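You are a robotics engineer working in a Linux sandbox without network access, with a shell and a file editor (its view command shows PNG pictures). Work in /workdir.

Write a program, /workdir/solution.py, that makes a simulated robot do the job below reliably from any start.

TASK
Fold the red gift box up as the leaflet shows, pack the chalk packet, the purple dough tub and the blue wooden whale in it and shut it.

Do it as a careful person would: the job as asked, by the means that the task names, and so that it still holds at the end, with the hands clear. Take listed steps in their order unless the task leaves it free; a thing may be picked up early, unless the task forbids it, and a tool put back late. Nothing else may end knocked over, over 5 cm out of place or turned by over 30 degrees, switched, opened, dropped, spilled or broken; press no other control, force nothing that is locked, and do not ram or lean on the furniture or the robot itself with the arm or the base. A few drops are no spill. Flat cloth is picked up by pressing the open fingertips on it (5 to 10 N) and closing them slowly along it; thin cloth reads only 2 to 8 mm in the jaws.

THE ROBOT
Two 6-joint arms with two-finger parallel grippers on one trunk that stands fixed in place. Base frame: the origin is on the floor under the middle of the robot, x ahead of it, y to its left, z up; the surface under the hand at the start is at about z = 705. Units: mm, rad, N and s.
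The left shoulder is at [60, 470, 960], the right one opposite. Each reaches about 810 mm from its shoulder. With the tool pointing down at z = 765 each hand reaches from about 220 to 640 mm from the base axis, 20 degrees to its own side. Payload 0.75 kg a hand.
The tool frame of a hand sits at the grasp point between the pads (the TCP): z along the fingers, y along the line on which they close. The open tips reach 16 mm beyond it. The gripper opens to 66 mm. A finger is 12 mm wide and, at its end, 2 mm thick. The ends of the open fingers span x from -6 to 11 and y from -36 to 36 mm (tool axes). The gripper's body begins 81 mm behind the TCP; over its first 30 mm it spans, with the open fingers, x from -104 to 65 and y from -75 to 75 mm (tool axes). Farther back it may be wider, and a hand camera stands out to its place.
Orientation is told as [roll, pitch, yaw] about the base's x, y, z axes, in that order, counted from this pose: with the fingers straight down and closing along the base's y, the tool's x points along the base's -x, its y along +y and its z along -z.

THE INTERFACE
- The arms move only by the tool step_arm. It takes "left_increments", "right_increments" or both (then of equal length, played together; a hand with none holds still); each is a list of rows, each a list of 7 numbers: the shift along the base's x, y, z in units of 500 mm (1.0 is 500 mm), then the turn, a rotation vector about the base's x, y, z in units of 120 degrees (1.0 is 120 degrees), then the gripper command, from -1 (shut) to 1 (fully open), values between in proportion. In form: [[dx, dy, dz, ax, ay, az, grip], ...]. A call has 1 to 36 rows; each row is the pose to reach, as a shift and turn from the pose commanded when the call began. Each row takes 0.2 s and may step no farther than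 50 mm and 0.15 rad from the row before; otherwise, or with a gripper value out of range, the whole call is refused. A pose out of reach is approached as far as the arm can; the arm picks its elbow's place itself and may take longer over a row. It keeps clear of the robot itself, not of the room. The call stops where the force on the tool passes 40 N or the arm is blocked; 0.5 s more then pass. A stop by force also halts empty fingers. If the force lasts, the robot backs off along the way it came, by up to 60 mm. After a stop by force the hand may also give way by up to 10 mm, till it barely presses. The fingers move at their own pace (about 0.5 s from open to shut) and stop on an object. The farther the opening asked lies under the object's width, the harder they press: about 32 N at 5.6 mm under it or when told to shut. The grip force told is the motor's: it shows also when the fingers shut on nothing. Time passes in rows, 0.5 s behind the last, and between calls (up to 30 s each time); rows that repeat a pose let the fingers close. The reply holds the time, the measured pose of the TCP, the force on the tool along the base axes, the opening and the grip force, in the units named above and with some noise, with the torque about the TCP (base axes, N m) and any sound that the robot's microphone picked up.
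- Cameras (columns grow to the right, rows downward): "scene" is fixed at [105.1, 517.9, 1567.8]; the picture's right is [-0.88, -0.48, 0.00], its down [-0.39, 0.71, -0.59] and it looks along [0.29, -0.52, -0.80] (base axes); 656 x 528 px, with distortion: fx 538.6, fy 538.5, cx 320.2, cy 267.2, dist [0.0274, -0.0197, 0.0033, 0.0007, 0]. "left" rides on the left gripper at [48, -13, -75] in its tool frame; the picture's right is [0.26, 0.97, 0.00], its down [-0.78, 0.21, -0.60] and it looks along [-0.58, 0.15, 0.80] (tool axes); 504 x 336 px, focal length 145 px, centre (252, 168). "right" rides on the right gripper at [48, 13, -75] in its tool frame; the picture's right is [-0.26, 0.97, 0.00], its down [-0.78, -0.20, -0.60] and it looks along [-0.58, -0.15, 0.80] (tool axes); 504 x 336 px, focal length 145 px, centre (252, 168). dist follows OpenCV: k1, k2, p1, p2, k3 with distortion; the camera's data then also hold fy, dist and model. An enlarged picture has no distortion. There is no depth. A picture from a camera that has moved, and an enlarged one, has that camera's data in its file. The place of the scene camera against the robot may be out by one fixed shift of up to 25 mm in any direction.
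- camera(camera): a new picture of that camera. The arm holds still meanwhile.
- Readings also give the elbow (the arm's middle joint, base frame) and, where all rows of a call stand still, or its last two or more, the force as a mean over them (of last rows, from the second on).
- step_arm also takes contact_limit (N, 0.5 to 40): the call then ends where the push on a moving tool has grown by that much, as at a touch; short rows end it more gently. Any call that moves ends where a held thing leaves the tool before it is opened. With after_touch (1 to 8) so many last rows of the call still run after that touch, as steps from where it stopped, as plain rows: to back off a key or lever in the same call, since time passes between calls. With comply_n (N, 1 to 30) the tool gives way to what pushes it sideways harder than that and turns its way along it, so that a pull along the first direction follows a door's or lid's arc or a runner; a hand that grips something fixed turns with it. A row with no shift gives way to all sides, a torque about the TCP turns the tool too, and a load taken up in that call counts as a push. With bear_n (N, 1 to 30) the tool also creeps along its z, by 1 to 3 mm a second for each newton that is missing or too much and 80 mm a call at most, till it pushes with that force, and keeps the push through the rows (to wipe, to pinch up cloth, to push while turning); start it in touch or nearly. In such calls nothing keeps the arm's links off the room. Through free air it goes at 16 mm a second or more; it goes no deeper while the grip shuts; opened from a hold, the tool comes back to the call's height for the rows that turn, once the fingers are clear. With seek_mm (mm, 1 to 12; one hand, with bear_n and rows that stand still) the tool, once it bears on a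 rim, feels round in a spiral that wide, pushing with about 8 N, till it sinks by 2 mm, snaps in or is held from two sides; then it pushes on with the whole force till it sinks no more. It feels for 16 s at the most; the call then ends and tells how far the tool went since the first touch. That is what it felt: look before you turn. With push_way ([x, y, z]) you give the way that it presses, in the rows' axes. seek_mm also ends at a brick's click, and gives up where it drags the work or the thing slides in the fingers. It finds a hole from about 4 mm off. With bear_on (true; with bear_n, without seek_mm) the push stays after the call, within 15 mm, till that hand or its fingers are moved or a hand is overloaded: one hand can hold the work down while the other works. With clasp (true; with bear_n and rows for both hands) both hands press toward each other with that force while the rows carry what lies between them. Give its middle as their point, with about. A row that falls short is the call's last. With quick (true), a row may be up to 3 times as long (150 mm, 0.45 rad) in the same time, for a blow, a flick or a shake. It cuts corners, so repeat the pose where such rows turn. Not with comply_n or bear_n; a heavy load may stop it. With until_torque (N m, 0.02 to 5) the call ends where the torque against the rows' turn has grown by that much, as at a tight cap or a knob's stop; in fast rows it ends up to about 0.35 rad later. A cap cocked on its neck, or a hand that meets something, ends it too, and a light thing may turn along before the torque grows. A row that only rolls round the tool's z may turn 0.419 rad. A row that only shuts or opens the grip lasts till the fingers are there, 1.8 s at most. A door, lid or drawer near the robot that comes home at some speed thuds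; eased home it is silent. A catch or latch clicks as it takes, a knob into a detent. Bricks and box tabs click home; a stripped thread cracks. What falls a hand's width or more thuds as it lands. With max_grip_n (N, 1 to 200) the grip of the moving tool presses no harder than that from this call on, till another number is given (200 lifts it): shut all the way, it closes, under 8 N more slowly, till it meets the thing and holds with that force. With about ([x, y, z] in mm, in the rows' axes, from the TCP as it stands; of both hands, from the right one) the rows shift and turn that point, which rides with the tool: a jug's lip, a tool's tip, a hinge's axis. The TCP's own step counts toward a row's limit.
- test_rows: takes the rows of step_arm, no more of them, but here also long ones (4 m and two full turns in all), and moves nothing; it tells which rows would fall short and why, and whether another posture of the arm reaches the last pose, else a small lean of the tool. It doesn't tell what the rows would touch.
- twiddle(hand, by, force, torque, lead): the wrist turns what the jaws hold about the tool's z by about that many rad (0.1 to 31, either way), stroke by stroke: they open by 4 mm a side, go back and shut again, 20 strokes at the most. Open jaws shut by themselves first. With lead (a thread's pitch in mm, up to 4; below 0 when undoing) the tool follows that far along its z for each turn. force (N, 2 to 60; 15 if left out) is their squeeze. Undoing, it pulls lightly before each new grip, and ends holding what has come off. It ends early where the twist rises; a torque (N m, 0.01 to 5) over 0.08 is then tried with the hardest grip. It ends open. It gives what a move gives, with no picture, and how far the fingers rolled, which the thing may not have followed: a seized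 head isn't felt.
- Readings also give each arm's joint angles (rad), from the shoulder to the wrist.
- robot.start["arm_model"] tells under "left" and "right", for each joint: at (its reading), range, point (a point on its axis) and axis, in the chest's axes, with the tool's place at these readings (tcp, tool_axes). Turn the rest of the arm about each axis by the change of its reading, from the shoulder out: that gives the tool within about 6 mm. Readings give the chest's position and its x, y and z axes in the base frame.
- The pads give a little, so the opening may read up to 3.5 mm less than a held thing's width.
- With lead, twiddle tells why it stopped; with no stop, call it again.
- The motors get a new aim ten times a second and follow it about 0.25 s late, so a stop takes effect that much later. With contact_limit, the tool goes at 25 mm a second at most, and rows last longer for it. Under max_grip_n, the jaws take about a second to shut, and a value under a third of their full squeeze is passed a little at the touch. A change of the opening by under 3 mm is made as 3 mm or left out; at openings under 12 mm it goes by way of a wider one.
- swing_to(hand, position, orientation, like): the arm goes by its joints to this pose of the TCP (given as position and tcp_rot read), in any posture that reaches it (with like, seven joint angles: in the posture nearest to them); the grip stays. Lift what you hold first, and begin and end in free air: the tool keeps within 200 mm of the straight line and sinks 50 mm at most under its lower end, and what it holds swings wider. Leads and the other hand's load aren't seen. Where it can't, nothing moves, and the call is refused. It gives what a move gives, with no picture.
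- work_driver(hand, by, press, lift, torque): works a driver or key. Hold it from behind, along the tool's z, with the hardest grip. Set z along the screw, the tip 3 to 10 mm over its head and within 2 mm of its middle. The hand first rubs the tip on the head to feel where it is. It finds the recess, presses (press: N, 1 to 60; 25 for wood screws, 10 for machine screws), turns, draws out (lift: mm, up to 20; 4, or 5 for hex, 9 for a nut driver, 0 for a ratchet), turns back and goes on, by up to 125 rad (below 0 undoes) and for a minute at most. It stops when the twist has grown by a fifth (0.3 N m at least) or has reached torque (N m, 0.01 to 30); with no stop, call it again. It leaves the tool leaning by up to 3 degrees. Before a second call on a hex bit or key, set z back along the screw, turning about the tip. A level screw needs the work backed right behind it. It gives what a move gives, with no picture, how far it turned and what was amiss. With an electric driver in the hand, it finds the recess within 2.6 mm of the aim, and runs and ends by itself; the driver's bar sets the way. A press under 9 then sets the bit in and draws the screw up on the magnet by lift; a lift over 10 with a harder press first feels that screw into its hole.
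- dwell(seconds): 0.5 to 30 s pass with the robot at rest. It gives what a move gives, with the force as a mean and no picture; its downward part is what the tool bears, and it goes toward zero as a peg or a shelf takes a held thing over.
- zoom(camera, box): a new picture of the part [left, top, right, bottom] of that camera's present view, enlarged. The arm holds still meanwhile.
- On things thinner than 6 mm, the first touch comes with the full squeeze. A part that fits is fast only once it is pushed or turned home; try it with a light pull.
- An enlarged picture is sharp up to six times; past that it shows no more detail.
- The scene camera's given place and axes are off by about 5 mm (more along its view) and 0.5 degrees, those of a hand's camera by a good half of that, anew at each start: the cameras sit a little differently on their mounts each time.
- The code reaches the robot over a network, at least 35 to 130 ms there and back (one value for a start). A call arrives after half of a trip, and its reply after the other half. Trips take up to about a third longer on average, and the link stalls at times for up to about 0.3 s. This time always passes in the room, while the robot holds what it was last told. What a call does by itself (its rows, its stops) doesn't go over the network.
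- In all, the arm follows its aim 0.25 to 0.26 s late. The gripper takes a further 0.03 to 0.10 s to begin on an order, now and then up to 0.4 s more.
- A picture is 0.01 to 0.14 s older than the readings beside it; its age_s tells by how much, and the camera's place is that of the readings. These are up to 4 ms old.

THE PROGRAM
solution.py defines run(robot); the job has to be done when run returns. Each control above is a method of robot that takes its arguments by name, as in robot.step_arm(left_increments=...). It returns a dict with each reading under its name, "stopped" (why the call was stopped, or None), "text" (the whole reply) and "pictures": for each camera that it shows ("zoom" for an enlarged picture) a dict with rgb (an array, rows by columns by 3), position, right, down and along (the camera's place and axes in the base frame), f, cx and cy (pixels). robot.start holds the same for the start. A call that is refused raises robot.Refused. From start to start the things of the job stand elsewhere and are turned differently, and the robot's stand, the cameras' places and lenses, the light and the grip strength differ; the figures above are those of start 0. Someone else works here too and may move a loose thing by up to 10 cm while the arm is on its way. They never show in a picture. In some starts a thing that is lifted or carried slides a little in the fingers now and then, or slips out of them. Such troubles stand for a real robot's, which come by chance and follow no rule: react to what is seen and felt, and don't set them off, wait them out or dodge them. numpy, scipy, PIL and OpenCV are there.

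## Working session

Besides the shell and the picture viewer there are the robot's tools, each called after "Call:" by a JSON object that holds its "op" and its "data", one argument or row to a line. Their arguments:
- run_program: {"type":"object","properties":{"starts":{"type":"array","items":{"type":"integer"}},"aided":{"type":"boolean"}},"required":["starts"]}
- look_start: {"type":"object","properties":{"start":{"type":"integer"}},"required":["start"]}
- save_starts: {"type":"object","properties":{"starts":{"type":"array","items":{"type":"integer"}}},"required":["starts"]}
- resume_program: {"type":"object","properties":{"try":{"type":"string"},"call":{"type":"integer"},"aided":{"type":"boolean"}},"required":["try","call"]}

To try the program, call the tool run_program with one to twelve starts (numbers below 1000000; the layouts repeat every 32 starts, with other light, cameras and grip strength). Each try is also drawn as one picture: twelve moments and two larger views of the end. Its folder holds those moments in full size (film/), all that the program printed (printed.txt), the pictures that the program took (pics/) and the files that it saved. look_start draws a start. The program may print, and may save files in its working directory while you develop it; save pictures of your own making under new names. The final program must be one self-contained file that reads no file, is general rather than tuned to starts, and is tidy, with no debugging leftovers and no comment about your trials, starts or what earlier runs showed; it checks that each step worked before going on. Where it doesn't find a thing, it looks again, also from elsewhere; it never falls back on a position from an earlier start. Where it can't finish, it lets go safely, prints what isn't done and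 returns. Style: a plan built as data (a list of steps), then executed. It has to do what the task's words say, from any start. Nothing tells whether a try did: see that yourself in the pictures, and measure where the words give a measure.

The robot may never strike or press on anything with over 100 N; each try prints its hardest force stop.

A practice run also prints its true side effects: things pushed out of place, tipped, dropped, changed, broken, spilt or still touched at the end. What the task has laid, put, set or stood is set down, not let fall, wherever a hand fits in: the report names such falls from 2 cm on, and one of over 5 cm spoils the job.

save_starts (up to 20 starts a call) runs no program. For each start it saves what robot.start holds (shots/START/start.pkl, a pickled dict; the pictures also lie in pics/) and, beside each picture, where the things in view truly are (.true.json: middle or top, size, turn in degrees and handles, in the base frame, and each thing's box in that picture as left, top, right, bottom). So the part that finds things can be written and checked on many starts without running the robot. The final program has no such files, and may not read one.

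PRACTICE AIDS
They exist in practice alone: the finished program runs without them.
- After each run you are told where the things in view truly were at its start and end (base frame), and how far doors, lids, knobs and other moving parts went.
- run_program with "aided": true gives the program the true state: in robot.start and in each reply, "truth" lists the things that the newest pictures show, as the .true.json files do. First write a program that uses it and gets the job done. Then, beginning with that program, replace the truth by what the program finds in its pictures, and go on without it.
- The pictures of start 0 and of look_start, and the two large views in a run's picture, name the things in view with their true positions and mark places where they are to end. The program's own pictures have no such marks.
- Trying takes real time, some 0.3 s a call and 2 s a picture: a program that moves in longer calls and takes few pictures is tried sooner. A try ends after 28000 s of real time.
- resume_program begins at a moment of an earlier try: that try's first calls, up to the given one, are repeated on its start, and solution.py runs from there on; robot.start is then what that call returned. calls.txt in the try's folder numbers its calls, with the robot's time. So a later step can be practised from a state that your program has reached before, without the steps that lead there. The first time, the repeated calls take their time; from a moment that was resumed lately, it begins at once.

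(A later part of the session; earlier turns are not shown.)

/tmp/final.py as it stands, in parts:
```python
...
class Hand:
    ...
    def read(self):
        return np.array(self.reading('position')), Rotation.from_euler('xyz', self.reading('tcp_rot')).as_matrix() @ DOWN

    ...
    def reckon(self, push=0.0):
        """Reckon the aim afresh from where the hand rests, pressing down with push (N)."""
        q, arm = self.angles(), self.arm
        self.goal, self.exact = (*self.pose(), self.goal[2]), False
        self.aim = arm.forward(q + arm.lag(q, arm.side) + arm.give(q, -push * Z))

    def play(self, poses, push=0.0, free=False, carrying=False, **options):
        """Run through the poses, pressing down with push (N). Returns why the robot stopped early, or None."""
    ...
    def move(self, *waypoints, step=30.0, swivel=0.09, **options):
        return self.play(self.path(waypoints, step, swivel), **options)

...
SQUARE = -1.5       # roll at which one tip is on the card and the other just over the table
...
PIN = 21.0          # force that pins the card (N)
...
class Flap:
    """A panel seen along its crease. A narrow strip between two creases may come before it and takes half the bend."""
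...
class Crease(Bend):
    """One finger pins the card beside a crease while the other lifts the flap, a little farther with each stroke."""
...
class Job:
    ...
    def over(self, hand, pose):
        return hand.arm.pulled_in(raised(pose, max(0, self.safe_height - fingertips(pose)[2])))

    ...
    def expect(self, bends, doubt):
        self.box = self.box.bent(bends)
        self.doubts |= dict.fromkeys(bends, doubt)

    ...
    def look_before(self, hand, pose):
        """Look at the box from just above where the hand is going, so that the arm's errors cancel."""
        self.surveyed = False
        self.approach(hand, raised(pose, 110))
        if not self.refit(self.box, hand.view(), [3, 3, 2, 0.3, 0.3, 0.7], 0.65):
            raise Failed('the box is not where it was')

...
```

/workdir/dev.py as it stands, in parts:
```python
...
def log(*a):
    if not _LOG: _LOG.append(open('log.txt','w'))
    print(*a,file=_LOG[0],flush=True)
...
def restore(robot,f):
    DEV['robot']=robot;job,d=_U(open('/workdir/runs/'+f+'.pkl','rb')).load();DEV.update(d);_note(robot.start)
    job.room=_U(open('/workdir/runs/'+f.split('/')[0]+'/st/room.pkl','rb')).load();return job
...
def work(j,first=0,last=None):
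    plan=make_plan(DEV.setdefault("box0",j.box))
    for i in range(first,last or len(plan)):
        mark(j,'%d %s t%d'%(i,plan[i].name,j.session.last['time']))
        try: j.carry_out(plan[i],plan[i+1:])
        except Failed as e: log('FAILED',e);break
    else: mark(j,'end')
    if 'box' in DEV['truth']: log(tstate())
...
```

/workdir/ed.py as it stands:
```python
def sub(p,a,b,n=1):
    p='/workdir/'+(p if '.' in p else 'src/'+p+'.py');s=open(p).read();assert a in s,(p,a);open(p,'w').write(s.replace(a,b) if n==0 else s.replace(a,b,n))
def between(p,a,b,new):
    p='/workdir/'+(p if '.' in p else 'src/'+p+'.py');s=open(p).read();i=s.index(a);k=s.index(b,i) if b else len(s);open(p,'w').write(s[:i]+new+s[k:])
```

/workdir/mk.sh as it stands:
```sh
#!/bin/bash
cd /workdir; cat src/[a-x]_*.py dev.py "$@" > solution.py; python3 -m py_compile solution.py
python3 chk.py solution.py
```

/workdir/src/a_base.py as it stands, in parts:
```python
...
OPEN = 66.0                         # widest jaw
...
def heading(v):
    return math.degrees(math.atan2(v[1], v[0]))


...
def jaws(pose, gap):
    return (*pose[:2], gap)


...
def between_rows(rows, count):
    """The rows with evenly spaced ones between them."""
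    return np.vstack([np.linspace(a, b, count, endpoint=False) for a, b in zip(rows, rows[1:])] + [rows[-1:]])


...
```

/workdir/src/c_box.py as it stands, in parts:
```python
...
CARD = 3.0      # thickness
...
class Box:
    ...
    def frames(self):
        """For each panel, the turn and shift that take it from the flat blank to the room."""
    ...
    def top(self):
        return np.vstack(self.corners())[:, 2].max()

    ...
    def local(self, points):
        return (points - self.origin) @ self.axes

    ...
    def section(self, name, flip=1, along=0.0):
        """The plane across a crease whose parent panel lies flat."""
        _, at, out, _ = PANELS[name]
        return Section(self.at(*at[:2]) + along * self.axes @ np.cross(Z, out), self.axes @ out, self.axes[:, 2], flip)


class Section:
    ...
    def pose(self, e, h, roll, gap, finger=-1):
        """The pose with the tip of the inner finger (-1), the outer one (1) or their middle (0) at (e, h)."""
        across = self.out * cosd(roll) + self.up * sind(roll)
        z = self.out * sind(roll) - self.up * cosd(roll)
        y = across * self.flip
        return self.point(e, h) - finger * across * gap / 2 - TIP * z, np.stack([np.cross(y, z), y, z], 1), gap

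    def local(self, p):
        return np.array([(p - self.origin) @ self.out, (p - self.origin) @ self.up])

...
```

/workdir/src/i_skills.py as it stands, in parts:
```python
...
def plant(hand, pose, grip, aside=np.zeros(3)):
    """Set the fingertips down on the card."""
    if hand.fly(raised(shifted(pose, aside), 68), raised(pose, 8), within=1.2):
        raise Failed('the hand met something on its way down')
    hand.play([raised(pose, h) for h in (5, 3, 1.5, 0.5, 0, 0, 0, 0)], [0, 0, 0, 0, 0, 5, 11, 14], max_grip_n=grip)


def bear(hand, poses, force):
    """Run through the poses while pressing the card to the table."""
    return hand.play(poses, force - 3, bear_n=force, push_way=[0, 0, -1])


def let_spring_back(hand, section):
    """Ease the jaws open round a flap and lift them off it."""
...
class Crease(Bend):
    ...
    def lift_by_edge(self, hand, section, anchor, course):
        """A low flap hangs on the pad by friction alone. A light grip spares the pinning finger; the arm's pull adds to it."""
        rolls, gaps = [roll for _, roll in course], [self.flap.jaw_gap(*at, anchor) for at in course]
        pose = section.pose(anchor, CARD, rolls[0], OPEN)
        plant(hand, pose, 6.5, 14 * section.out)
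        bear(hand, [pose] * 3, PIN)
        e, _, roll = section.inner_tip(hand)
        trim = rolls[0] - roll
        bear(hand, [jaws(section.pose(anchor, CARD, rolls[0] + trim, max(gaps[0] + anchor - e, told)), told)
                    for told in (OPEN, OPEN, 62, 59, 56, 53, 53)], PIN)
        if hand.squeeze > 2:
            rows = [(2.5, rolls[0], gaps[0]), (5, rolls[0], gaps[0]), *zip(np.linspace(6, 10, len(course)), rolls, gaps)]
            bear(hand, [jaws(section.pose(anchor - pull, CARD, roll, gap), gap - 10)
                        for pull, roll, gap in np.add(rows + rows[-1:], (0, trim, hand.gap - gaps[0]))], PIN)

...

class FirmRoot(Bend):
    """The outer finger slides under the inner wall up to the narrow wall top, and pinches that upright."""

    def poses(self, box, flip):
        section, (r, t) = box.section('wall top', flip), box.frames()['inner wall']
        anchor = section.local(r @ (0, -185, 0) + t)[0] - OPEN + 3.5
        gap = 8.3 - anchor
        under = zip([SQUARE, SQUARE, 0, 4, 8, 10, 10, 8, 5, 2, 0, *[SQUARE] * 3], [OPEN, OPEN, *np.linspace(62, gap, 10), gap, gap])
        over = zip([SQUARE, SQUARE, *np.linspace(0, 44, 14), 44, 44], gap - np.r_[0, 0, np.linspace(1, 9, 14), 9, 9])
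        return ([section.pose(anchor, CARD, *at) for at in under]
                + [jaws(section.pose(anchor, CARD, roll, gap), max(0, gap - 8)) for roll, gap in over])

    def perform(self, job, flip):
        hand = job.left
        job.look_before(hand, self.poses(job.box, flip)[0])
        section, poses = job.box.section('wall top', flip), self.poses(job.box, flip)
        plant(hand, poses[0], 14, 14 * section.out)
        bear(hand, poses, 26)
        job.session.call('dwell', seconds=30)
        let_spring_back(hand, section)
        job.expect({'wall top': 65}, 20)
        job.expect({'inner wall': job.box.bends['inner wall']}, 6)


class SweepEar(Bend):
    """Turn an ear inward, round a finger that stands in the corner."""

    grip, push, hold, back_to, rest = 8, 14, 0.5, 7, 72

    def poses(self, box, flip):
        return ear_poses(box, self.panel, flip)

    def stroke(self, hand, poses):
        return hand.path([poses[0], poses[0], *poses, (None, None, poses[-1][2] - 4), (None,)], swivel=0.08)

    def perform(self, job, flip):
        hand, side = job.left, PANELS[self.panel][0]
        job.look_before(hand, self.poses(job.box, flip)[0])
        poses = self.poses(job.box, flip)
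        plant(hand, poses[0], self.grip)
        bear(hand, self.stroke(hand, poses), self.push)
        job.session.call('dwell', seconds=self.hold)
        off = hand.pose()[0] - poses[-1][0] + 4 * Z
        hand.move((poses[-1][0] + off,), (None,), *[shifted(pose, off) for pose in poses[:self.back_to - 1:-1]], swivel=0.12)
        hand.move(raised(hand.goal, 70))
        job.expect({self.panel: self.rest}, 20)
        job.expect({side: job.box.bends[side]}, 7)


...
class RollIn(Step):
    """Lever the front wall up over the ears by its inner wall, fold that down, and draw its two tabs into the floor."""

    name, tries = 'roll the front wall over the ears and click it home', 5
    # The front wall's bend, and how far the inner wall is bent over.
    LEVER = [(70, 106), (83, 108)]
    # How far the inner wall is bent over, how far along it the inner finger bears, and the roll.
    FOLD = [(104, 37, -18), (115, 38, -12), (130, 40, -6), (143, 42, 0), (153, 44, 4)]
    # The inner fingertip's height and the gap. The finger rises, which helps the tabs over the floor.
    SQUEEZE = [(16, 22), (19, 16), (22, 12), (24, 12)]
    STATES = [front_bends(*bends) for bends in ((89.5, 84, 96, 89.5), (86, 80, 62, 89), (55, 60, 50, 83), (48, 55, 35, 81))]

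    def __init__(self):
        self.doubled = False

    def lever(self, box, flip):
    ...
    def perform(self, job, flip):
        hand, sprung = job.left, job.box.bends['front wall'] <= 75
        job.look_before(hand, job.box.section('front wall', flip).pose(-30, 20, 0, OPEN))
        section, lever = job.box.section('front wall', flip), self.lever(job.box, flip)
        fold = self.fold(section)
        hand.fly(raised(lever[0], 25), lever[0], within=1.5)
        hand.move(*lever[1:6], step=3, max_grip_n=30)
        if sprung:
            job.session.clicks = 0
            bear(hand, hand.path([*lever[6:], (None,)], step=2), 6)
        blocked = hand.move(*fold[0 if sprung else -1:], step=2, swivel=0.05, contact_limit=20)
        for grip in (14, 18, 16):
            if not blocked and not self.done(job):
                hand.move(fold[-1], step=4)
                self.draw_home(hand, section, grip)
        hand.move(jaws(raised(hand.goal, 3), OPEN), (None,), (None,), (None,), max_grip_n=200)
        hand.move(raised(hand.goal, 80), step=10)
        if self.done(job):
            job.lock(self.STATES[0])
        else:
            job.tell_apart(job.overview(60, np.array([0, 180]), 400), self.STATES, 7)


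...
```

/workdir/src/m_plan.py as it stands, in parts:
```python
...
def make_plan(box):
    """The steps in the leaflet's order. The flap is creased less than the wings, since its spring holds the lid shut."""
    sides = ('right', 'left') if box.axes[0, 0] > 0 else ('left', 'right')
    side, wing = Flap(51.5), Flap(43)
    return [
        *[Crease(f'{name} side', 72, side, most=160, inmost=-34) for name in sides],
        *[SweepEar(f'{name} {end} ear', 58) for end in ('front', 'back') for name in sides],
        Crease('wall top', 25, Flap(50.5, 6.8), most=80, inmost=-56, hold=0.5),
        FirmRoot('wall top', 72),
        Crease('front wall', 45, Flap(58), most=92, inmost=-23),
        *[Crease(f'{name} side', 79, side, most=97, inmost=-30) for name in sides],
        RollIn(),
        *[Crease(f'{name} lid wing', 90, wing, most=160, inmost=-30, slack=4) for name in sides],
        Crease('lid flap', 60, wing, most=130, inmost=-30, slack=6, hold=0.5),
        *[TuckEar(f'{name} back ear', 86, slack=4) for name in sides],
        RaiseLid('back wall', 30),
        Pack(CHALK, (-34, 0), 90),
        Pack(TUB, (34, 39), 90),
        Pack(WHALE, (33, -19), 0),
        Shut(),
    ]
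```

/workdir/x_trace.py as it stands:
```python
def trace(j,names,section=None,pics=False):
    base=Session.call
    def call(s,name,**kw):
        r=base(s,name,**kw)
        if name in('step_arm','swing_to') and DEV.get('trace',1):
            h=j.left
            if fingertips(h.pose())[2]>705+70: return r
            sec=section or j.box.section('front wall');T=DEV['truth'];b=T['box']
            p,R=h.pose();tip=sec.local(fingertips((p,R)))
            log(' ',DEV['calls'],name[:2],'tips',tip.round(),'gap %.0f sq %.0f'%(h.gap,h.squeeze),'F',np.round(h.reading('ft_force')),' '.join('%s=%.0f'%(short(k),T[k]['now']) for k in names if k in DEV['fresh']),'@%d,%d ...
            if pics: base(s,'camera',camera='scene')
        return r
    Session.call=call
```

```bash
cd /workdir && python3 - <<'P'
from ed import sub
sub('src/m_plan.py',"Crease('wall top', 25, Flap(50.5, 6.8), most=80, inmost=-56, hold=0.5),","Crease('inner wall', 38, Flap(50.5), most=95, inmost=-3, hold=0.5),")
sub('src/m_plan.py',"most=160, inmost=-34","most=160, inmost=-25")
P
cat > r.py <<'P'
def run(robot):
    j=restore(robot,'102_start21/st/241')
    N='front wall','wall top','inner wall','left front ear','right front ear'
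    trace(j,N);work(j,6,12)
P
./mk.sh x_trace.py r.py; sed -n '/== mark 324/,/== mark 374/p' runs/102_start4/log.txt | cut -c1-170 | head -22; sed -n '/== mark 203/,/== mark 270/p' runs/102_start4/log.txt | cut -c1-170
```

```text
== mark 324 8 fold the front wall t625
 try 1 ease 2.0 1.0 55.0
  l 327 0.88  456,350/176 [ 4 -6  0] wt=64/78 iw=12/2 lfe=70/76 
  S 342 0.97  454,348/176 [ 0 -6  0] fw=19/? wt=69/? iw=15/2 
 try 1 ease 2.0 20.0 77.0
  l 346 0.81  457,348/176 [ 4 -6  0] fw=25/20 wt=79/79 iw=19/2 lfe=71/76 
  S 361 0.90  455,351/176 [ 0 -6 -2] fw=51/? wt=74/66 iw=20/-0 rfe=69/76 lfe=69/77 
== mark 361 9 fold the right side t680
 try 1 ease 0.9 70.0 97.0
  l 365 0.57 REJECT 455,351/176 [ 0 -6  0] wt=74/66 iw=20/-0 rfe=69/76 lfe=69/77 
 MISHAP 365 the box is not where it was
  S 370 0.90  456,351/176 [ 0 -6 -1] iw=22/-0 rfe=70/76 lfe=69/77 
 try 1 ease 0.9 70.0 97.0
  l 374 0.57 REJECT 456,351/176 [ 0 -6  0] iw=22/-0 rfe=70/76 lfe=69/77 
 MISHAP 374 the box is not where it was
  S 379 0.90  456,351/176 [ 0 -5  0] iw=23/-0 rfe=70/76 lfe=68/77 
 try 1 ease 0.9 70.0 97.0
  l 383 0.59 REJECT 456,351/176 [ 0 -6  0] fw=57/51 iw=23/-0 rfe=70/76 lfe=68/77 
 MISHAP 383 the box is not where it was
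  S 388 0.90  456,352/176 [ 0 -5  0] iw=24/-0 rfe=70/76 lfe=68/77 
 try 1 ease 0.9 70.0 97.0
  l 392 0.58 REJECT 456,352/176 [ 0 -5  0] fw=58/51 iw=24/-0 rfe=70/76 lfe=68/77 
== mark 203 2 fold the right front ear t392
 try 1 ease 1.3
  l 206 0.86  464,352/-179 [ 2 -4  1] 
  call 209 step_arm row 27 the held thing left the tool; C=M 
  S 218 0.99  459,340/-175 [ 1 -5 -1] rs=76/76 rfe=71/70 
== mark 218 3 fold the left front ear t417
 try 1 ease 2.0
  l 221 0.98  460,340/-175 [ 2 -5  0] 
  S 236 0.97  462,326/179 [ 0 -5 -1] ls=72/75 lfe=73/76 
  S 239 1.00  461,325/179 [-1 -6  0] lfe=73/76 
== mark 239 4 fold the right back ear t450
 try -1 ease 1.0
  l 242 0.96  464,327/179 [ 3 -4  0] lfe=71/76 
  S 253 0.98  456,335/176 [ 1 -5 -1] rs=78/78 rbe=75/76 lfe=71/76 
== mark 253 5 fold the left back ear t474
 try -1 ease 1.5
  l 256 0.99  455,337/176 [-1 -4  0] lfe=70/76 
  S 270 0.97  459,347/177 [ 0 -5 -1] ls=72/75 lfe=70/76 lbe=73/72 
== mark 270 6 fold the wall top t502
```

Call:
{"op": "resume_program", "data": {
  "try": "102_start21",
  "call": 241,
  "aided": true
}}

```text
start 21: the program ran to its end; ended at 679 s after 122 calls; force stops 0; side effects: none; picture: runs/103_start21/film.png
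truly, at the start (base frame, mm): red gift box middle [464.0, 389.0, 706.0], turned 176.0 degrees; chalk packet middle [569.0, -102.0, 720.0], turned -81.0 degrees; red gift box inside top [464.0, 388.0, 708.0], turned 176.0 degrees; purple dough tub middle [484.0, -118.0, 725.0], turned -86.0 degrees; blue wooden whale middle [400.0, -109.0, 720.0], turned -94.0 degrees; tray of presents middle [483.0, -108.0, 712.0], turned -86.0 degrees; red gift box lid middle [451.0, 191.0, 706.0], turned to 0.0 degrees (shut 90.0, open 0.0); red gift box right lid wing middle [344.0, 195.0, 706.0], turned to 0.0 degrees (shut 90.0, open 0.0); red gift box back wall middle [457.0, 287.0, 706.0], turned to -0.0 degrees (shut 90.0, open 0.0); red gift box lid flap middle [444.0, 98.0, 706.0], turned to 0.0 degrees (shut 90.0, open 0.0); red gift box right back ear middle [341.0, 296.0, 706.0], turned to 0.0 degrees (shut 90.0, open 0.0); red gift box left lid wing middle [557.0, 180.0, 706.0], turned to 0.0 degrees (shut 90.0, open 0.0); red gift box left back ear middle [574.0, 280.0, 706.0], turned to 0.0 degrees (shut 90.0, open 0.0); red gift box right side middle [348.0, 397.0, 706.0], turned to 0.0 degrees (shut 90.0, open 0.0); middle birch drawer middle [481.0, -178.0, 591.0], slid to 0.0 (shut 0.0, open 304.0); blue cylinder block middle [708.0, -93.0, 724.0], turned -73.0 degrees
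truly, at the end (base frame, mm): red gift box middle [478.0, 384.0, 707.0], turned 177.0 degrees; chalk packet middle [569.0, -102.0, 720.0], turned -81.0 degrees; red gift box inside top [478.0, 382.0, 708.0], turned 177.0 degrees; purple dough tub middle [484.0, -118.0, 725.0], turned -86.0 degrees; blue wooden whale middle [400.0, -109.0, 720.0], turned -94.0 degrees; red gift box right back ear middle [405.0, 309.0, 738.0], turned to 79.3 degrees (shut 90.0, open 0.0); red gift box left back ear middle [547.0, 299.0, 739.0], turned to 71.8 degrees (shut 90.0, open 0.0); red gift box right side middle [381.0, 388.0, 732.0], turned to 76.7 degrees (shut 90.0, open 0.0); red gift box left side middle [577.0, 380.0, 731.0], turned to 73.2 degrees (shut 90.0, open 0.0); red gift box back wall middle [474.0, 282.0, 706.0], turned to 0.0 degrees (shut 90.0, open 0.0); red gift box right front ear middle [412.0, 467.0, 738.0], turned to 76.8 degrees (shut 90.0, open 0.0); red gift box left front ear middle [554.0, 462.0, 739.0], turned to 73.3 degrees (shut 90.0, open 0.0); red gift box lid middle [469.0, 185.0, 706.0], turned to 0.0 degrees (shut 90.0, open 0.0); red gift box right lid wing middle [363.0, 187.0, 707.0], turned to 0.1 degrees (shut 90.0, open 0.0); red gift box front wall middle [483.0, 486.0, 707.0], turned to -0.1 degrees (shut 90.0, open 0.0); red gift box left lid wing middle [575.0, 177.0, 707.0], turned to 0.2 degrees (shut 90.0, open 0.0)
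truly, parts that move: red gift box lid turns from 90 (shut) to 0 (open) degrees: 0 at the start, -0.1 to 0.1 on the way, 0 at the end; red gift box right lid wing turns from 90 (shut) to 0 (open) degrees: 0 at the start, 0 to 0.1 on the way, 0.1 at the end; red gift box back wall turns from 90 (shut) to 0 (open) degrees: -0 at the start, -0.2 to 0.2 on the way, 0 at the end; red gift box lid flap turns from 90 (shut) to 0 (open) degrees: 0 at the start, 0 to 0 on the way, 0 at the end; red gift box right back ear turns from 90 (shut) to 0 (open) degrees: 0 at the start, -9.4 to 142.8 on the way, 79.3 at the end; red gift box left lid wing turns from 90 (shut) to 0 (open) degrees: 0 at the start, 0 to 0.3 on the way, 0.2 at the end; red gift box left back ear turns from 90 (shut) to 0 (open) degrees: 0 at the start, -17.8 to 132.8 on the way, 71.8 at the end; red gift box right side turns from 90 (shut) to 0 (open) degrees: 0 at the start, 0 to 139.1 on the way, 76.7 at the end
```

```bash
cd /workdir && cat > tr.sh <<'P'
#!/bin/bash
# tr.sh : trace of the last run, without repeated states
R=$(ls -d /workdir/runs/* | tail -1)
sed 's/  */ /g; s/\[ /[/g; s/ \]/]/g; s/ st tips//; s/F \[[^]]*\] //' $R/log.txt | grep -Ev "${1:-^ (l|try) }" | awk '{k=$0; sub(/.*sq [0-9]* /,"",k); sub(/@.*/,"",k); if(k!=p || /STOP/) print; p=k}' | cut -c1-130
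P
chmod +x tr.sh; ./tr.sh
```

```text
== mark 241 6 fold the inner wall t506
 245 [89. 10.] gap 66 sq 0 fw=0 wt=0 iw=0 lfe=73 rfe=77 @476,387,706 t0 
 246 [88. 2.] gap 66 sq 0 fw=-0 wt=0 iw=0 lfe=73 rfe=77 @477,387,706 t0 
 249 [86. 12.] gap 66 sq 0 fw=-0 wt=1 iw=1 lfe=73 rfe=77 @476,386,707 t0 
 S 254 0.98 492,387/178 [17 2 0] iw=-0/? 
 258 [88. 8.] gap 66 sq 0 fw=-0 wt=1 iw=1 lfe=73 rfe=77 @476,386,707 t0 
 263 [90. 2.] gap 66 sq 0 fw=-0 wt=0 iw=1 lfe=73 rfe=77 @476,386,707 t0 
 264 [90. 2.] gap 66 sq 0 fw=-0 wt=-0 iw=1 lfe=73 rfe=77 @476,386,707 t0 
 S 271 0.97 494,387/178 [17 1 0] iw=-2/? 
 275 [88. 10.] gap 66 sq 0 fw=-0 wt=-0 iw=1 lfe=73 rfe=77 @477,386,707 t0 
 278 [83. 2.] gap 54 sq 1 fw=-0 wt=0 iw=1 lfe=73 rfe=77 @478,387,706 t0 
 S 284 0.97 494,387/178 [17 1 0] iw=-1/? 
 288 [87. 10.] gap 66 sq 0 fw=-0 wt=0 iw=1 lfe=73 rfe=77 @478,386,707 t0 
 S 297 0.97 494,387/178 [17 1 0] iw=-2/? 
 301 [89. 10.] gap 66 sq 0 fw=-0 wt=0 iw=1 lfe=73 rfe=77 @478,386,707 t0 
 305 [73. 22.] gap 51 sq 0 fw=-0 wt=-0 iw=1 lfe=73 rfe=77 @479,386,707 t0 
 306 [84. 21.] gap 65 sq 0 fw=-0 wt=0 iw=1 lfe=73 rfe=77 @478,387,707 t0 
 S 311 0.97 494,388/177 [17 2 0] iw=-1/? 
 315 [88. 10.] gap 66 sq 0 fw=-0 wt=0 iw=1 lfe=73 rfe=77 @477,387,707 t0 
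 S 324 0.97 494,387/177 [17 2 0] iw=-2/? 
 328 [88. 10.] gap 66 sq 0 fw=-0 wt=0 iw=1 lfe=73 rfe=77 @478,386,707 t0 
 S 337 0.97 494,386/177 [17 2 0] iw=-1/? 
 341 [88. 10.] gap 66 sq 0 fw=-0 wt=0 iw=1 lfe=73 rfe=77 @477,385,707 t0 
 S 350 0.98 495,385/177 [17 1 0] iw=-1/? 
 354 [88. 9.] gap 66 sq 0 fw=-0 wt=0 iw=1 lfe=73 rfe=77 @478,384,707 t0 
 S 363 0.97 495,385/177 [17 2 0] iw=-1/? 
FAILED it has not worked in several tries
lbe=72 lfe=73 ls=73 rbe=79 rfe=77 rs=77 @478,384,707 y177 t0
```

```bash
cd /workdir && python3 - <<'P'
from ed import sub
sub('src/i_skills.py',"""        bear(hand, [jaws(section.pose(anchor, CARD, rolls[0] + trim, max(gaps[0] + anchor - e, told)), told)
                    for told in (OPEN, OPEN, 62, 59, 56, 53, 53)], PIN)""","""        closing = np.arange(OPEN, gaps[0] - 11, -3.3)
        bear(hand, [jaws(section.pose(anchor, CARD, rolls[0] + trim, max(gaps[0] + anchor - e, told)), told)
                    for told in (OPEN, *closing, closing[-1])], PIN)""")
P
./mk.sh x_trace.py r.py
```

```text
(no output)
```

Call:
{"op": "resume_program", "data": {
  "try": "102_start21",
  "call": 241,
  "aided": true
}}

```text
start 21: the program ran to its end; ended at 1081 s after 260 calls; force stops 0; side effects: none; picture: runs/104_start21/film.png
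truly, at the start (base frame, mm): red gift box middle [464.0, 389.0, 706.0], turned 176.0 degrees; chalk packet middle [569.0, -102.0, 720.0], turned -81.0 degrees; red gift box inside top [464.0, 388.0, 708.0], turned 176.0 degrees; purple dough tub middle [484.0, -118.0, 725.0], turned -86.0 degrees; blue wooden whale middle [400.0, -109.0, 720.0], turned -94.0 degrees; tray of presents middle [483.0, -108.0, 712.0], turned -86.0 degrees; red gift box lid middle [451.0, 191.0, 706.0], turned to 0.0 degrees (shut 90.0, open 0.0); red gift box right lid wing middle [344.0, 195.0, 706.0], turned to 0.0 degrees (shut 90.0, open 0.0); red gift box back wall middle [457.0, 287.0, 706.0], turned to -0.0 degrees (shut 90.0, open 0.0); red gift box lid flap middle [444.0, 98.0, 706.0], turned to 0.0 degrees (shut 90.0, open 0.0); red gift box right back ear middle [341.0, 296.0, 706.0], turned to 0.0 degrees (shut 90.0, open 0.0); red gift box left lid wing middle [557.0, 180.0, 706.0], turned to 0.0 degrees (shut 90.0, open 0.0); red gift box left back ear middle [574.0, 280.0, 706.0], turned to 0.0 degrees (shut 90.0, open 0.0); red gift box right side middle [348.0, 397.0, 706.0], turned to 0.0 degrees (shut 90.0, open 0.0); middle birch drawer middle [481.0, -178.0, 591.0], slid to 0.0 (shut 0.0, open 304.0); blue cylinder block middle [708.0, -93.0, 724.0], turned -73.0 degrees
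truly, at the end (base frame, mm): red gift box middle [484.0, 280.0, 706.0], turned 179.0 degrees; chalk packet middle [570.0, -113.0, 720.0], turned -83.0 degrees; red gift box inside top [484.0, 279.0, 708.0], turned 179.0 degrees; purple dough tub middle [484.0, -126.0, 725.0], turned -88.0 degrees; blue wooden whale middle [401.0, -114.0, 720.0], turned -96.0 degrees; red gift box right back ear middle [416.0, 203.0, 735.0], turned to 78.2 degrees (shut 90.0, open 0.0); red gift box inner wall middle [486.0, 364.0, 766.0], turned to 71.2 degrees (shut 90.0, open 0.0); red gift box left back ear middle [549.0, 197.0, 734.0], turned to 70.8 degrees (shut 90.0, open 0.0); red gift box right side middle [389.0, 282.0, 732.0], turned to 82.6 degrees (shut 90.0, open 0.0); red gift box back wall middle [482.0, 178.0, 707.0], turned to 0.1 degrees (shut 90.0, open 0.0); red gift box left side middle [578.0, 279.0, 732.0], turned to 84.9 degrees (shut 90.0, open 0.0); red gift box right front ear middle [420.0, 359.0, 736.0], turned to 82.5 degrees (shut 90.0, open 0.0); red gift box wall top middle [486.0, 387.0, 752.0], turned to 27.1 degrees (shut 90.0, open 0.0); red gift box lid middle [480.0, 81.0, 707.0], turned to -0.1 degrees (shut 90.0, open 0.0); red gift box left front ear middle [550.0, 355.0, 735.0], turned to 84.1 degrees (shut 90.0, open 0.0); red gift box front wall middle [486.0, 372.0, 728.0], turned to 55.2 degrees (shut 90.0, open 0.0)
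truly, parts that move: red gift box lid turns from 90 (shut) to 0 (open) degrees: 0 at the start, -0.1 to 0.1 on the way, -0.1 at the end; red gift box right lid wing turns from 90 (shut) to 0 (open) degrees: 0 at the start, 0 to 0.5 on the way, 0.5 at the end; red gift box back wall turns from 90 (shut) to 0 (open) degrees: -0 at the start, -1.7 to 3.3 on the way, 0.1 at the end; red gift box lid flap turns from 90 (shut) to 0 (open) degrees: 0 at the start, 0 to 0 on the way, 0 at the end; red gift box right back ear turns from 90 (shut) to 0 (open) degrees: 0 at the start, 0 to 79.6 on the way, 78.2 at the end; red gift box left lid wing turns from 90 (shut) to 0 (open) degrees: 0 at the start, 0 to 0.2 on the way, 0.2 at the end; red gift box left back ear turns from 90 (shut) to 0 (open) degrees: 0 at the start, 0 to 71.9 on the way, 70.8 at the end; red gift box right side turns from 90 (shut) to 0 (open) degrees: 0 at the start, 0 to 92.1 on the way, 82.6 at the end
```

```bash
cd /workdir && ./tr.sh | sed 's/lfe.*@/@/'
```

```text
== mark 241 6 fold the inner wall t506
 245 [88. 10.] gap 66 sq 0 fw=0 wt=0 iw=0 @476,387,706 t0 
 246 [88. 2.] gap 66 sq 0 fw=-0 wt=0 iw=0 @477,387,706 t0 
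 249 [72. 23.] gap 50 sq 7 fw=-0 wt=10 iw=44 @477,388,706 t0 
 250 [84. 22.] gap 66 sq 0 fw=-0 wt=0 iw=17 @477,386,707 t0 
 S 255 0.97 493,387/178 [17 1 -1] iw=15/? 
 S 258 1.00 492,386/178 [16 1 0] 
 262 [88. 9.] gap 66 sq 0 fw=-0 wt=0 iw=17 @476,386,707 t0 
 267 [90. 2.] gap 66 sq 0 fw=-0 wt=-0 iw=17 @476,386,707 t0 
 268 [91. 2.] gap 66 sq 0 fw=-0 wt=-1 iw=17 @476,386,707 t0 
 270 [72. 21.] gap 44 sq 6 fw=-0 wt=3 iw=63 @477,386,706 t0 
 271 [88. 23.] gap 66 sq 0 fw=0 wt=0 iw=30 @476,395,707 t0 
 S 276 0.97 492,396/178 [17 2 -1] iw=35/? 
 S 279 1.00 491,395/178 [16 1 0] iw=35/? 
 283 [88. 9.] gap 66 sq 0 fw=0 wt=0 iw=30 @476,395,707 t0 
 288 [88. 2.] gap 66 sq 0 fw=-0 wt=0 iw=30 @476,395,707 t0 
 289 [70. 18.] gap 38 sq 6 fw=-0 wt=3 iw=78 @476,396,707 t0 
 290 [86. 23.] gap 66 sq 0 fw=-0 wt=-0 iw=38 @476,394,707 t0 
 S 295 0.97 492,395/178 [17 2 0] iw=39/? 
 S 298 1.00 491,395/178 [16 1 0] 
== mark 298 7 fold the wall top t611
 302 [69. 9.] gap 66 sq 0 fw=-0 wt=-0 iw=38 @476,394,707 t0 
 305 [69. 2.] gap 66 sq 0 fw=-0 wt=0 iw=38 @476,394,707 t0 
 306 [51. 7.] gap 7 sq 7 fw=-0 wt=62 iw=72 @476,394,707 t0 
 call 308 step_arm row 3 the held thing left the tool; C=M 
 308 [52. 8.] gap 6 sq 2 fw=0 wt=57 iw=70 @476,393,707 t0 STOP
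 309 [77. 28.] gap 66 sq 0 fw=1 wt=32 iw=40 @476,388,707 t0 
 S 314 0.97 492,389/178 [17 2 1] wt=36/? 
 S 317 0.98 492,388/178 [16 1 1] wt=36/? 
== mark 317 8 fold the front wall t676
 321 [30. 9.] gap 66 sq 0 fw=-0 wt=32 iw=40 @476,384,706 t0 
 322 [29. 1.] gap 66 sq 0 fw=0 wt=32 iw=40 @476,384,706 t0 
 324 [26. 1.] gap 57 sq 4 fw=0 wt=37 iw=44 @476,385,707 t0 
 325 [15. 24.] gap 53 sq 4 fw=48 wt=55 iw=44 @476,385,707 t0 
 326 [27. 22.] gap 66 sq 0 fw=21 wt=36 iw=45 @476,385,706 t0 
 S 331 0.95 492,385/178 [17 2 0] fw=23/? wt=36/? iw=33/40 
 336 [23. 10.] gap 66 sq 0 fw=22 wt=32 iw=40 @476,384,706 t0 
 337 [22. 2.] gap 66 sq 0 fw=21 wt=32 iw=40 @476,384,706 t0 
 340 [6. 23.] gap 48 sq 5 fw=79 wt=46 iw=36 @476,383,706 t0 
 341 [18. 22.] gap 66 sq 0 fw=38 wt=33 iw=37 @475,375,707 t0 
 S 346 0.96 492,377/178 [17 2 0] fw=38/38 wt=38/33 
 351 [13. 11.] gap 66 sq 0 fw=38 wt=33 iw=37 @475,375,707 t0 
 353 [13. 3.] gap 66 sq 0 fw=37 wt=33 iw=37 @477,375,706 t0 
 354 [-4. 17.] gap 38 sq 2 fw=96 wt=30 iw=37 @477,376,706 t0 
 356 [10. 17.] gap 66 sq 0 fw=55 wt=30 iw=37 @476,358,707 t0 
 S 361 0.96 493,358/177 [17 1 -1] fw=53/55 wt=41/30 iw=28/37 lfe=69/76 
== mark 361 9 fold the left side t787
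 366 [-77. 12.] gap 66 sq 0 fw=55 wt=30 iw=37 @476,358,707 t0 
 372 [-74. 11.] gap 33 sq 9 fw=53 wt=30 iw=37 @477,357,706 t0 
 374 [-75. 14.] gap 66 sq 0 fw=53 wt=30 iw=37 @475,356,706 t0 
 S 379 0.89 490,358/178 [17 2 1] wt=58/30 iw=29/37 ls=87/85 lfe=69/84 lbe=68/71 
== mark 379 10 fold the right side t844
 384 [-76. 10.] gap 66 sq 0 fw=53 wt=30 iw=37 @474,357,706 t0 
 386 [-78. 8.] gap 38 sq 9 fw=52 wt=30 iw=37 @476,355,706 t0 
 388 [-76. 12.] gap 66 sq 0 fw=52 wt=30 iw=37 @482,356,706 t0 
 S 393 0.90 499,358/178 [17 2 1] wt=62/30 iw=24/37 rs=83/83 rfe=78/82 rbe=76/79 lfe=69/83 
== mark 393 11 roll the front wall over the ears and click it home t896
 402 [25. 60.] gap 66 sq 0 fw=55 wt=45 iw=54 @482,355,706 t0 
 403 [-7. 43.] gap 66 sq 0 fw=86 wt=49 iw=59 @482,355,706 t0 
 404 [-17. 17.] gap 27 sq 2 fw=88 wt=64 iw=93 @482,352,706 t0 
 call 406 step_arm row 4 the held thing left the tool; C=M 
 406 [-13. 19.] gap 9 sq 21 fw=90 wt=67 iw=113 @482,348,708 t1 STOP
 407 [-8. 25.] gap 9 sq 16 fw=90 wt=63 iw=117 @482,354,712 t3 
 408 [-5. 27.] gap 9 sq 16 fw=90 wt=62 iw=118 @479,358,712 t4 
 410 [-4. 29.] gap 8 sq 16 fw=90 wt=61 iw=119 @482,358,719 t1 
 411 [-3. 28.] gap 8 sq 16 fw=90 wt=60 iw=119 @482,358,723 t4 
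 412 [-4. 2.] gap 9 sq 13 fw=90 wt=62 iw=117 @476,358,708 t1 
 413 [-15. 15.] gap 29 sq 1 fw=88 wt=51 iw=105 @480,356,711 t2 
 414 [-11. 18.] gap 10 sq 3 fw=90 wt=58 iw=120 @481,351,712 t3 
 415 [-8. 19.] gap 9 sq 13 fw=90 wt=60 iw=120 @479,354,713 t4 
 420 [-2. 2.] gap 9 sq 17 fw=90 wt=61 iw=118 @475,359,708 t1 
 421 [-15. 7.] gap 27 sq 2 fw=89 wt=50 iw=107 @478,355,708 t0 
 422 [-10. 10.] gap 11 sq 5 fw=90 wt=57 iw=121 @479,352,710 t2 
 423 [-7. 11.] gap 9 sq 13 fw=90 wt=59 iw=120 @478,354,711 t2 
 424 [-5. 14.] gap 9 sq 13 fw=90 wt=60 iw=120 @478,357,713 t3 
 426 [-3. 16.] gap 9 sq 10 fw=90 wt=60 iw=119 @479,359,717 t1 
 428 [-3. 2.] gap 9 sq 14 fw=90 wt=61 iw=119 @473,359,707 t0 
 429 [-7. 2.] gap 66 sq 0 fw=58 wt=35 iw=72 @474,363,706 t0 
 told 2 0.94 iw=71 lbe=71 @474,359,707 y178 t0
 S 437 0.96 490,361/178 [17 3 2] fw=51/? wt=70/35 iw=39/71 rs=83/83 rfe=83/83 ls=87/85 lfe=83/84 
 441 [44. 68.] gap 66 sq 0 fw=55 wt=35 iw=71 @474,359,707 t0 
 442 [31. 55.] gap 66 sq 0 fw=55 wt=36 iw=74 @474,359,707 t0 
 443 [-3. 31.] gap 66 sq 0 fw=81 wt=41 iw=86 @474,359,706 t0 
 444 [-20. 25.] gap 44 sq 22 fw=56 wt=19 iw=96 @475,336,707 t0 STOP
 445 [-21. 29.] gap 66 sq 0 fw=55 wt=27 iw=72 @475,336,707 t0 
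 told 2 0.87 fw=55 iw=72 lbe=71 @475,336,707 y179 t0
 S 452 0.98 491,338/178 [17 2 2] fw=50/? wt=66/27 iw=37/72 rs=83/83 rfe=83/83 ls=87/85 lfe=83/84 
 457 [29. 53.] gap 66 sq 0 fw=55 wt=36 iw=75 @475,336,707 t0 
 458 [-3. 39.] gap 66 sq 0 fw=76 wt=39 iw=80 @475,335,706 t0 
 459 [-20. 33.] gap 46 sq 22 fw=54 wt=22 iw=99 @478,310,707 t0 STOP
 460 [-21. 39.] gap 66 sq 0 fw=54 wt=27 iw=72 @478,310,707 t0 
 told 3 0.86 fw=54 iw=72 lbe=71 @478,310,707 y179 t0
 S 467 0.98 495,312/178 [18 2 3] fw=48/? wt=73/27 iw=31/72 rs=83/83 rfe=81/82 ls=87/85 lfe=81/84 
 473 [29. 52.] gap 66 sq 0 fw=54 wt=36 iw=75 @478,310,707 t0 
 474 [1. 42.] gap 66 sq 0 fw=80 wt=37 iw=77 @479,309,706 t0 
 475 [-20. 31.] gap 45 sq 19 fw=65 wt=16 iw=104 @481,293,707 t0 STOP
 476 [-20. 36.] gap 66 sq 0 fw=55 wt=26 iw=72 @481,293,707 t0 
 told 3 0.86 fw=55 iw=71 lbe=71 @481,292,707 y178 t0
 S 483 0.98 498,293/178 [17 2 1] fw=50/55 wt=70/27 iw=33/71 rs=83/83 rfe=82/83 ls=86/85 lfe=81/84 
 490 [27. 55.] gap 66 sq 0 fw=55 wt=34 iw=73 @481,292,707 t0 
 491 [-5. 30.] gap 66 sq 0 fw=80 wt=41 iw=86 @483,292,706 t0 
 492 [-15. 17.] gap 43 sq 20 fw=68 wt=16 iw=104 @485,281,707 t1 STOP
 493 [-16. 23.] gap 66 sq 0 fw=55 wt=27 iw=72 @485,281,707 t0 
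 told 2 0.87 fw=55 iw=71 lbe=71 @484,280,706 y179 t0
 S 501 0.98 501,282/179 [17 2 1] fw=51/55 wt=65/27 iw=38/71 rs=82/83 rfe=84/82 ls=87/85 lfe=83/84 
FAILED it has not worked in several tries
fw=55 iw=71 lbe=71 @484,280,706 y179 t0
```

```bash
cd /workdir && python3 - <<'P'
from ed import sub
f='src/i_skills.py'
s=open(f).read()
a=s.index('class FirmRoot(Bend):');b=s.index('class SweepEar')
s=s[:a]+'''class PinchTop(Bend):
    """The outer finger slides under the inner wall and lifts the narrow wall top. Both fingers then pinch that and tip it over."""

    def phases(self, box, flip):
        section, (r, t) = box.section('wall top', flip), box.frames()['inner wall']
        anchor = min(-12, section.local(r @ (0, -185, 0) + t)[0] - OPEN + 3.5)
        gap = 8.3 - anchor
        under = zip([SQUARE, SQUARE, 0, 4, 8, 10, 10, 8, 5, 2, -1, *[-3] * 3], [OPEN, OPEN, *np.linspace(62, gap, 10), gap, gap])
        tips = [(8.3, 2), (8.3, 2), (8.2, 3), (8, 4), (7.5, 5), (6.8, 6), (6, 7), (5, 7.5), (4, 7.5), (4, 7.5)]
        lift = [(heading(tip), np.linalg.norm(tip)) for tip in np.subtract(tips, (anchor, CARD))]
        pinch = between_rows(np.array([(anchor, *lift[-1]), (-2, 8, 4), (-2, 8, 4), (-3, 38, 4)]), 7)
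        return ([section.pose(anchor, CARD, *at) for at in under]
                + [jaws(section.pose(anchor, CARD, roll, gap), gap - 8) for roll, gap in lift],
                [jaws(section.pose(e, CARD, roll, gap), 0) for e, roll, gap in (*pinch, pinch[-1], pinch[-1])])

    def poses(self, box, flip):
        return sum(self.phases(box, flip), [])

    def perform(self, job, flip):
        hand = job.left
        job.look_before(hand, self.poses(job.box, flip)[0])
        section, (lift, pinch) = job.box.section('wall top', flip), self.phases(job.box, flip)
        plant(hand, lift[0], 14, 14 * section.out)
        bear(hand, lift, 26)
        bear(hand, pinch, 10, max_grip_n=20)
        let_spring_back(hand, section)
        job.expect({'wall top': 60}, 15)
        job.expect({'inner wall': 25}, 8)


'''+s[b:]
open(f,'w').write(s)
sub(f,'''def bear(hand, poses, force):
    """Run through the poses while pressing the card to the table."""
    return hand.play(poses, force - 3, bear_n=force, push_way=[0, 0, -1])''','''def bear(hand, poses, force, **options):
    """Run through the poses while pressing the card to the table."""
    return hand.play(poses, force - 3, bear_n=force, push_way=[0, 0, -1], **options)''')
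sub(f,"FOLD = [(104, 37, -18), (115, 38, -12), (130, 40, -6), (143, 42, 0), (153, 44, 4)]","FOLD = [(104, 36, -14), (115, 37, -6), (130, 39, 5), (143, 42, 10), (153, 44, 8)]")
sub(f,"""        blocked = hand.move(*fold[0 if sprung else -1:], step=2, swivel=0.05, contact_limit=20)
""","""            hand.reckon(3)
        fold = [pose for pose in fold[:-1] if pose[0][2] < hand.pose()[0][2] + 2] + fold[-1:]
        blocked = hand.move(*fold, step=2, swivel=0.05, contact_limit=20)
""")
sub('src/m_plan.py',"FirmRoot('wall top', 72)","PinchTop('wall top', 68)")
sub('src/m_plan.py',"Crease('inner wall', 38,","Crease('inner wall', 34,")
P
cat > r.py <<'P'
def run(robot):
    j=restore(robot,'104_start21/st/298')
    N='front wall','wall top','inner wall','left front ear','right front ear'
    trace(j,N);work(j,7,12)
P
./mk.sh x_trace.py r.py
```

```text
(no output)
```

Call:
{"op": "resume_program", "data": {
  "try": "104_start21",
  "call": 298,
  "aided": true
}}

```text
start 21: the program ran to its end; ended at 1239 s after 307 calls; force stops 0; side effects: gift tray was pushed out of place; picture: runs/105_start21/film.png
truly, at the start (base frame, mm): red gift box middle [464.0, 389.0, 706.0], turned 176.0 degrees; chalk packet middle [569.0, -102.0, 720.0], turned -81.0 degrees; red gift box inside top [464.0, 388.0, 708.0], turned 176.0 degrees; purple dough tub middle [484.0, -118.0, 725.0], turned -86.0 degrees; blue wooden whale middle [400.0, -109.0, 720.0], turned -94.0 degrees; tray of presents middle [483.0, -108.0, 712.0], turned -86.0 degrees; red gift box lid middle [451.0, 191.0, 706.0], turned to 0.0 degrees (shut 90.0, open 0.0); red gift box right lid wing middle [344.0, 195.0, 706.0], turned to 0.0 degrees (shut 90.0, open 0.0); red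 gift box back wall middle [457.0, 287.0, 706.0], turned to -0.0 degrees (shut 90.0, open 0.0); red gift box lid flap middle [444.0, 98.0, 706.0], turned to 0.0 degrees (shut 90.0, open 0.0); red gift box right back ear middle [341.0, 296.0, 706.0], turned to 0.0 degrees (shut 90.0, open 0.0); red gift box left lid wing middle [557.0, 180.0, 706.0], turned to 0.0 degrees (shut 90.0, open 0.0); red gift box left back ear middle [574.0, 280.0, 706.0], turned to 0.0 degrees (shut 90.0, open 0.0); red gift box right side middle [348.0, 397.0, 706.0], turned to 0.0 degrees (shut 90.0, open 0.0); middle birch drawer middle [481.0, -178.0, 591.0], slid to 0.0 (shut 0.0, open 304.0); blue cylinder block middle [708.0, -93.0, 724.0], turned -73.0 degrees
truly, at the end (base frame, mm): red gift box middle [459.0, 261.0, 707.0], turned 178.0 degrees; chalk packet middle [572.0, -155.0, 720.0], turned -85.0 degrees; red gift box inside top [459.0, 259.0, 708.0], turned 178.0 degrees; purple dough tub middle [486.0, -163.0, 725.0], turned -90.0 degrees; blue wooden whale middle [403.0, -149.0, 720.0], turned -100.0 degrees; red gift box inner wall middle [462.0, 374.0, 775.0], turned to 31.8 degrees (shut 90.0, open 0.0); red gift box wall top middle [462.0, 373.0, 747.0], turned to 13.4 degrees (shut 90.0, open 0.0); red gift box front wall middle [461.0, 355.0, 725.0], turned to 47.2 degrees (shut 90.0, open 0.0); red gift box left front ear middle [532.0, 340.0, 739.0], turned to 74.0 degrees (shut 90.0, open 0.0); red gift box right front ear middle [390.0, 342.0, 739.0], turned to 77.4 degrees (shut 90.0, open 0.0); red gift box left side middle [557.0, 258.0, 731.0], turned to 74.2 degrees (shut 90.0, open 0.0); red gift box right side middle [360.0, 263.0, 731.0], turned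 to 74.3 degrees (shut 90.0, open 0.0); red gift box right back ear middle [385.0, 183.0, 739.0], turned to 77.3 degrees (shut 90.0, open 0.0); red gift box left back ear middle [529.0, 176.0, 738.0], turned to 70.0 degrees (shut 90.0, open 0.0); red gift box back wall middle [456.0, 158.0, 707.0], turned to -0.0 degrees (shut 90.0, open 0.0); left birch drawer middle [481.0, 244.0, 591.0], slid to 0.0 (shut 0.0, open 304.0)
truly, parts that move: red gift box lid turns from 90 (shut) to 0 (open) degrees: 0 at the start, 0 to 0.1 on the way, 0 at the end; red gift box right lid wing turns from 90 (shut) to 0 (open) degrees: 0 at the start, 0 to 0.8 on the way, 0.8 at the end; red gift box back wall turns from 90 (shut) to 0 (open) degrees: -0 at the start, -1.3 to 2.7 on the way, -0 at the end; red gift box lid flap turns from 90 (shut) to 0 (open) degrees: 0 at the start, 0 to 0 on the way, 0 at the end; red gift box right back ear turns from 90 (shut) to 0 (open) degrees: 0 at the start, 0 to 79.6 on the way, 77.3 at the end; red gift box left lid wing turns from 90 (shut) to 0 (open) degrees: 0 at the start, 0 to 0.2 on the way, 0.2 at the end; red gift box left back ear turns from 90 (shut) to 0 (open) degrees: 0 at the start, 0 to 71.9 on the way, 70 at the end; red gift box right side turns from 90 (shut) to 0 (open) degrees: 0 at the start, 0 to 92.1 on the way, 74.3 at the end
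```

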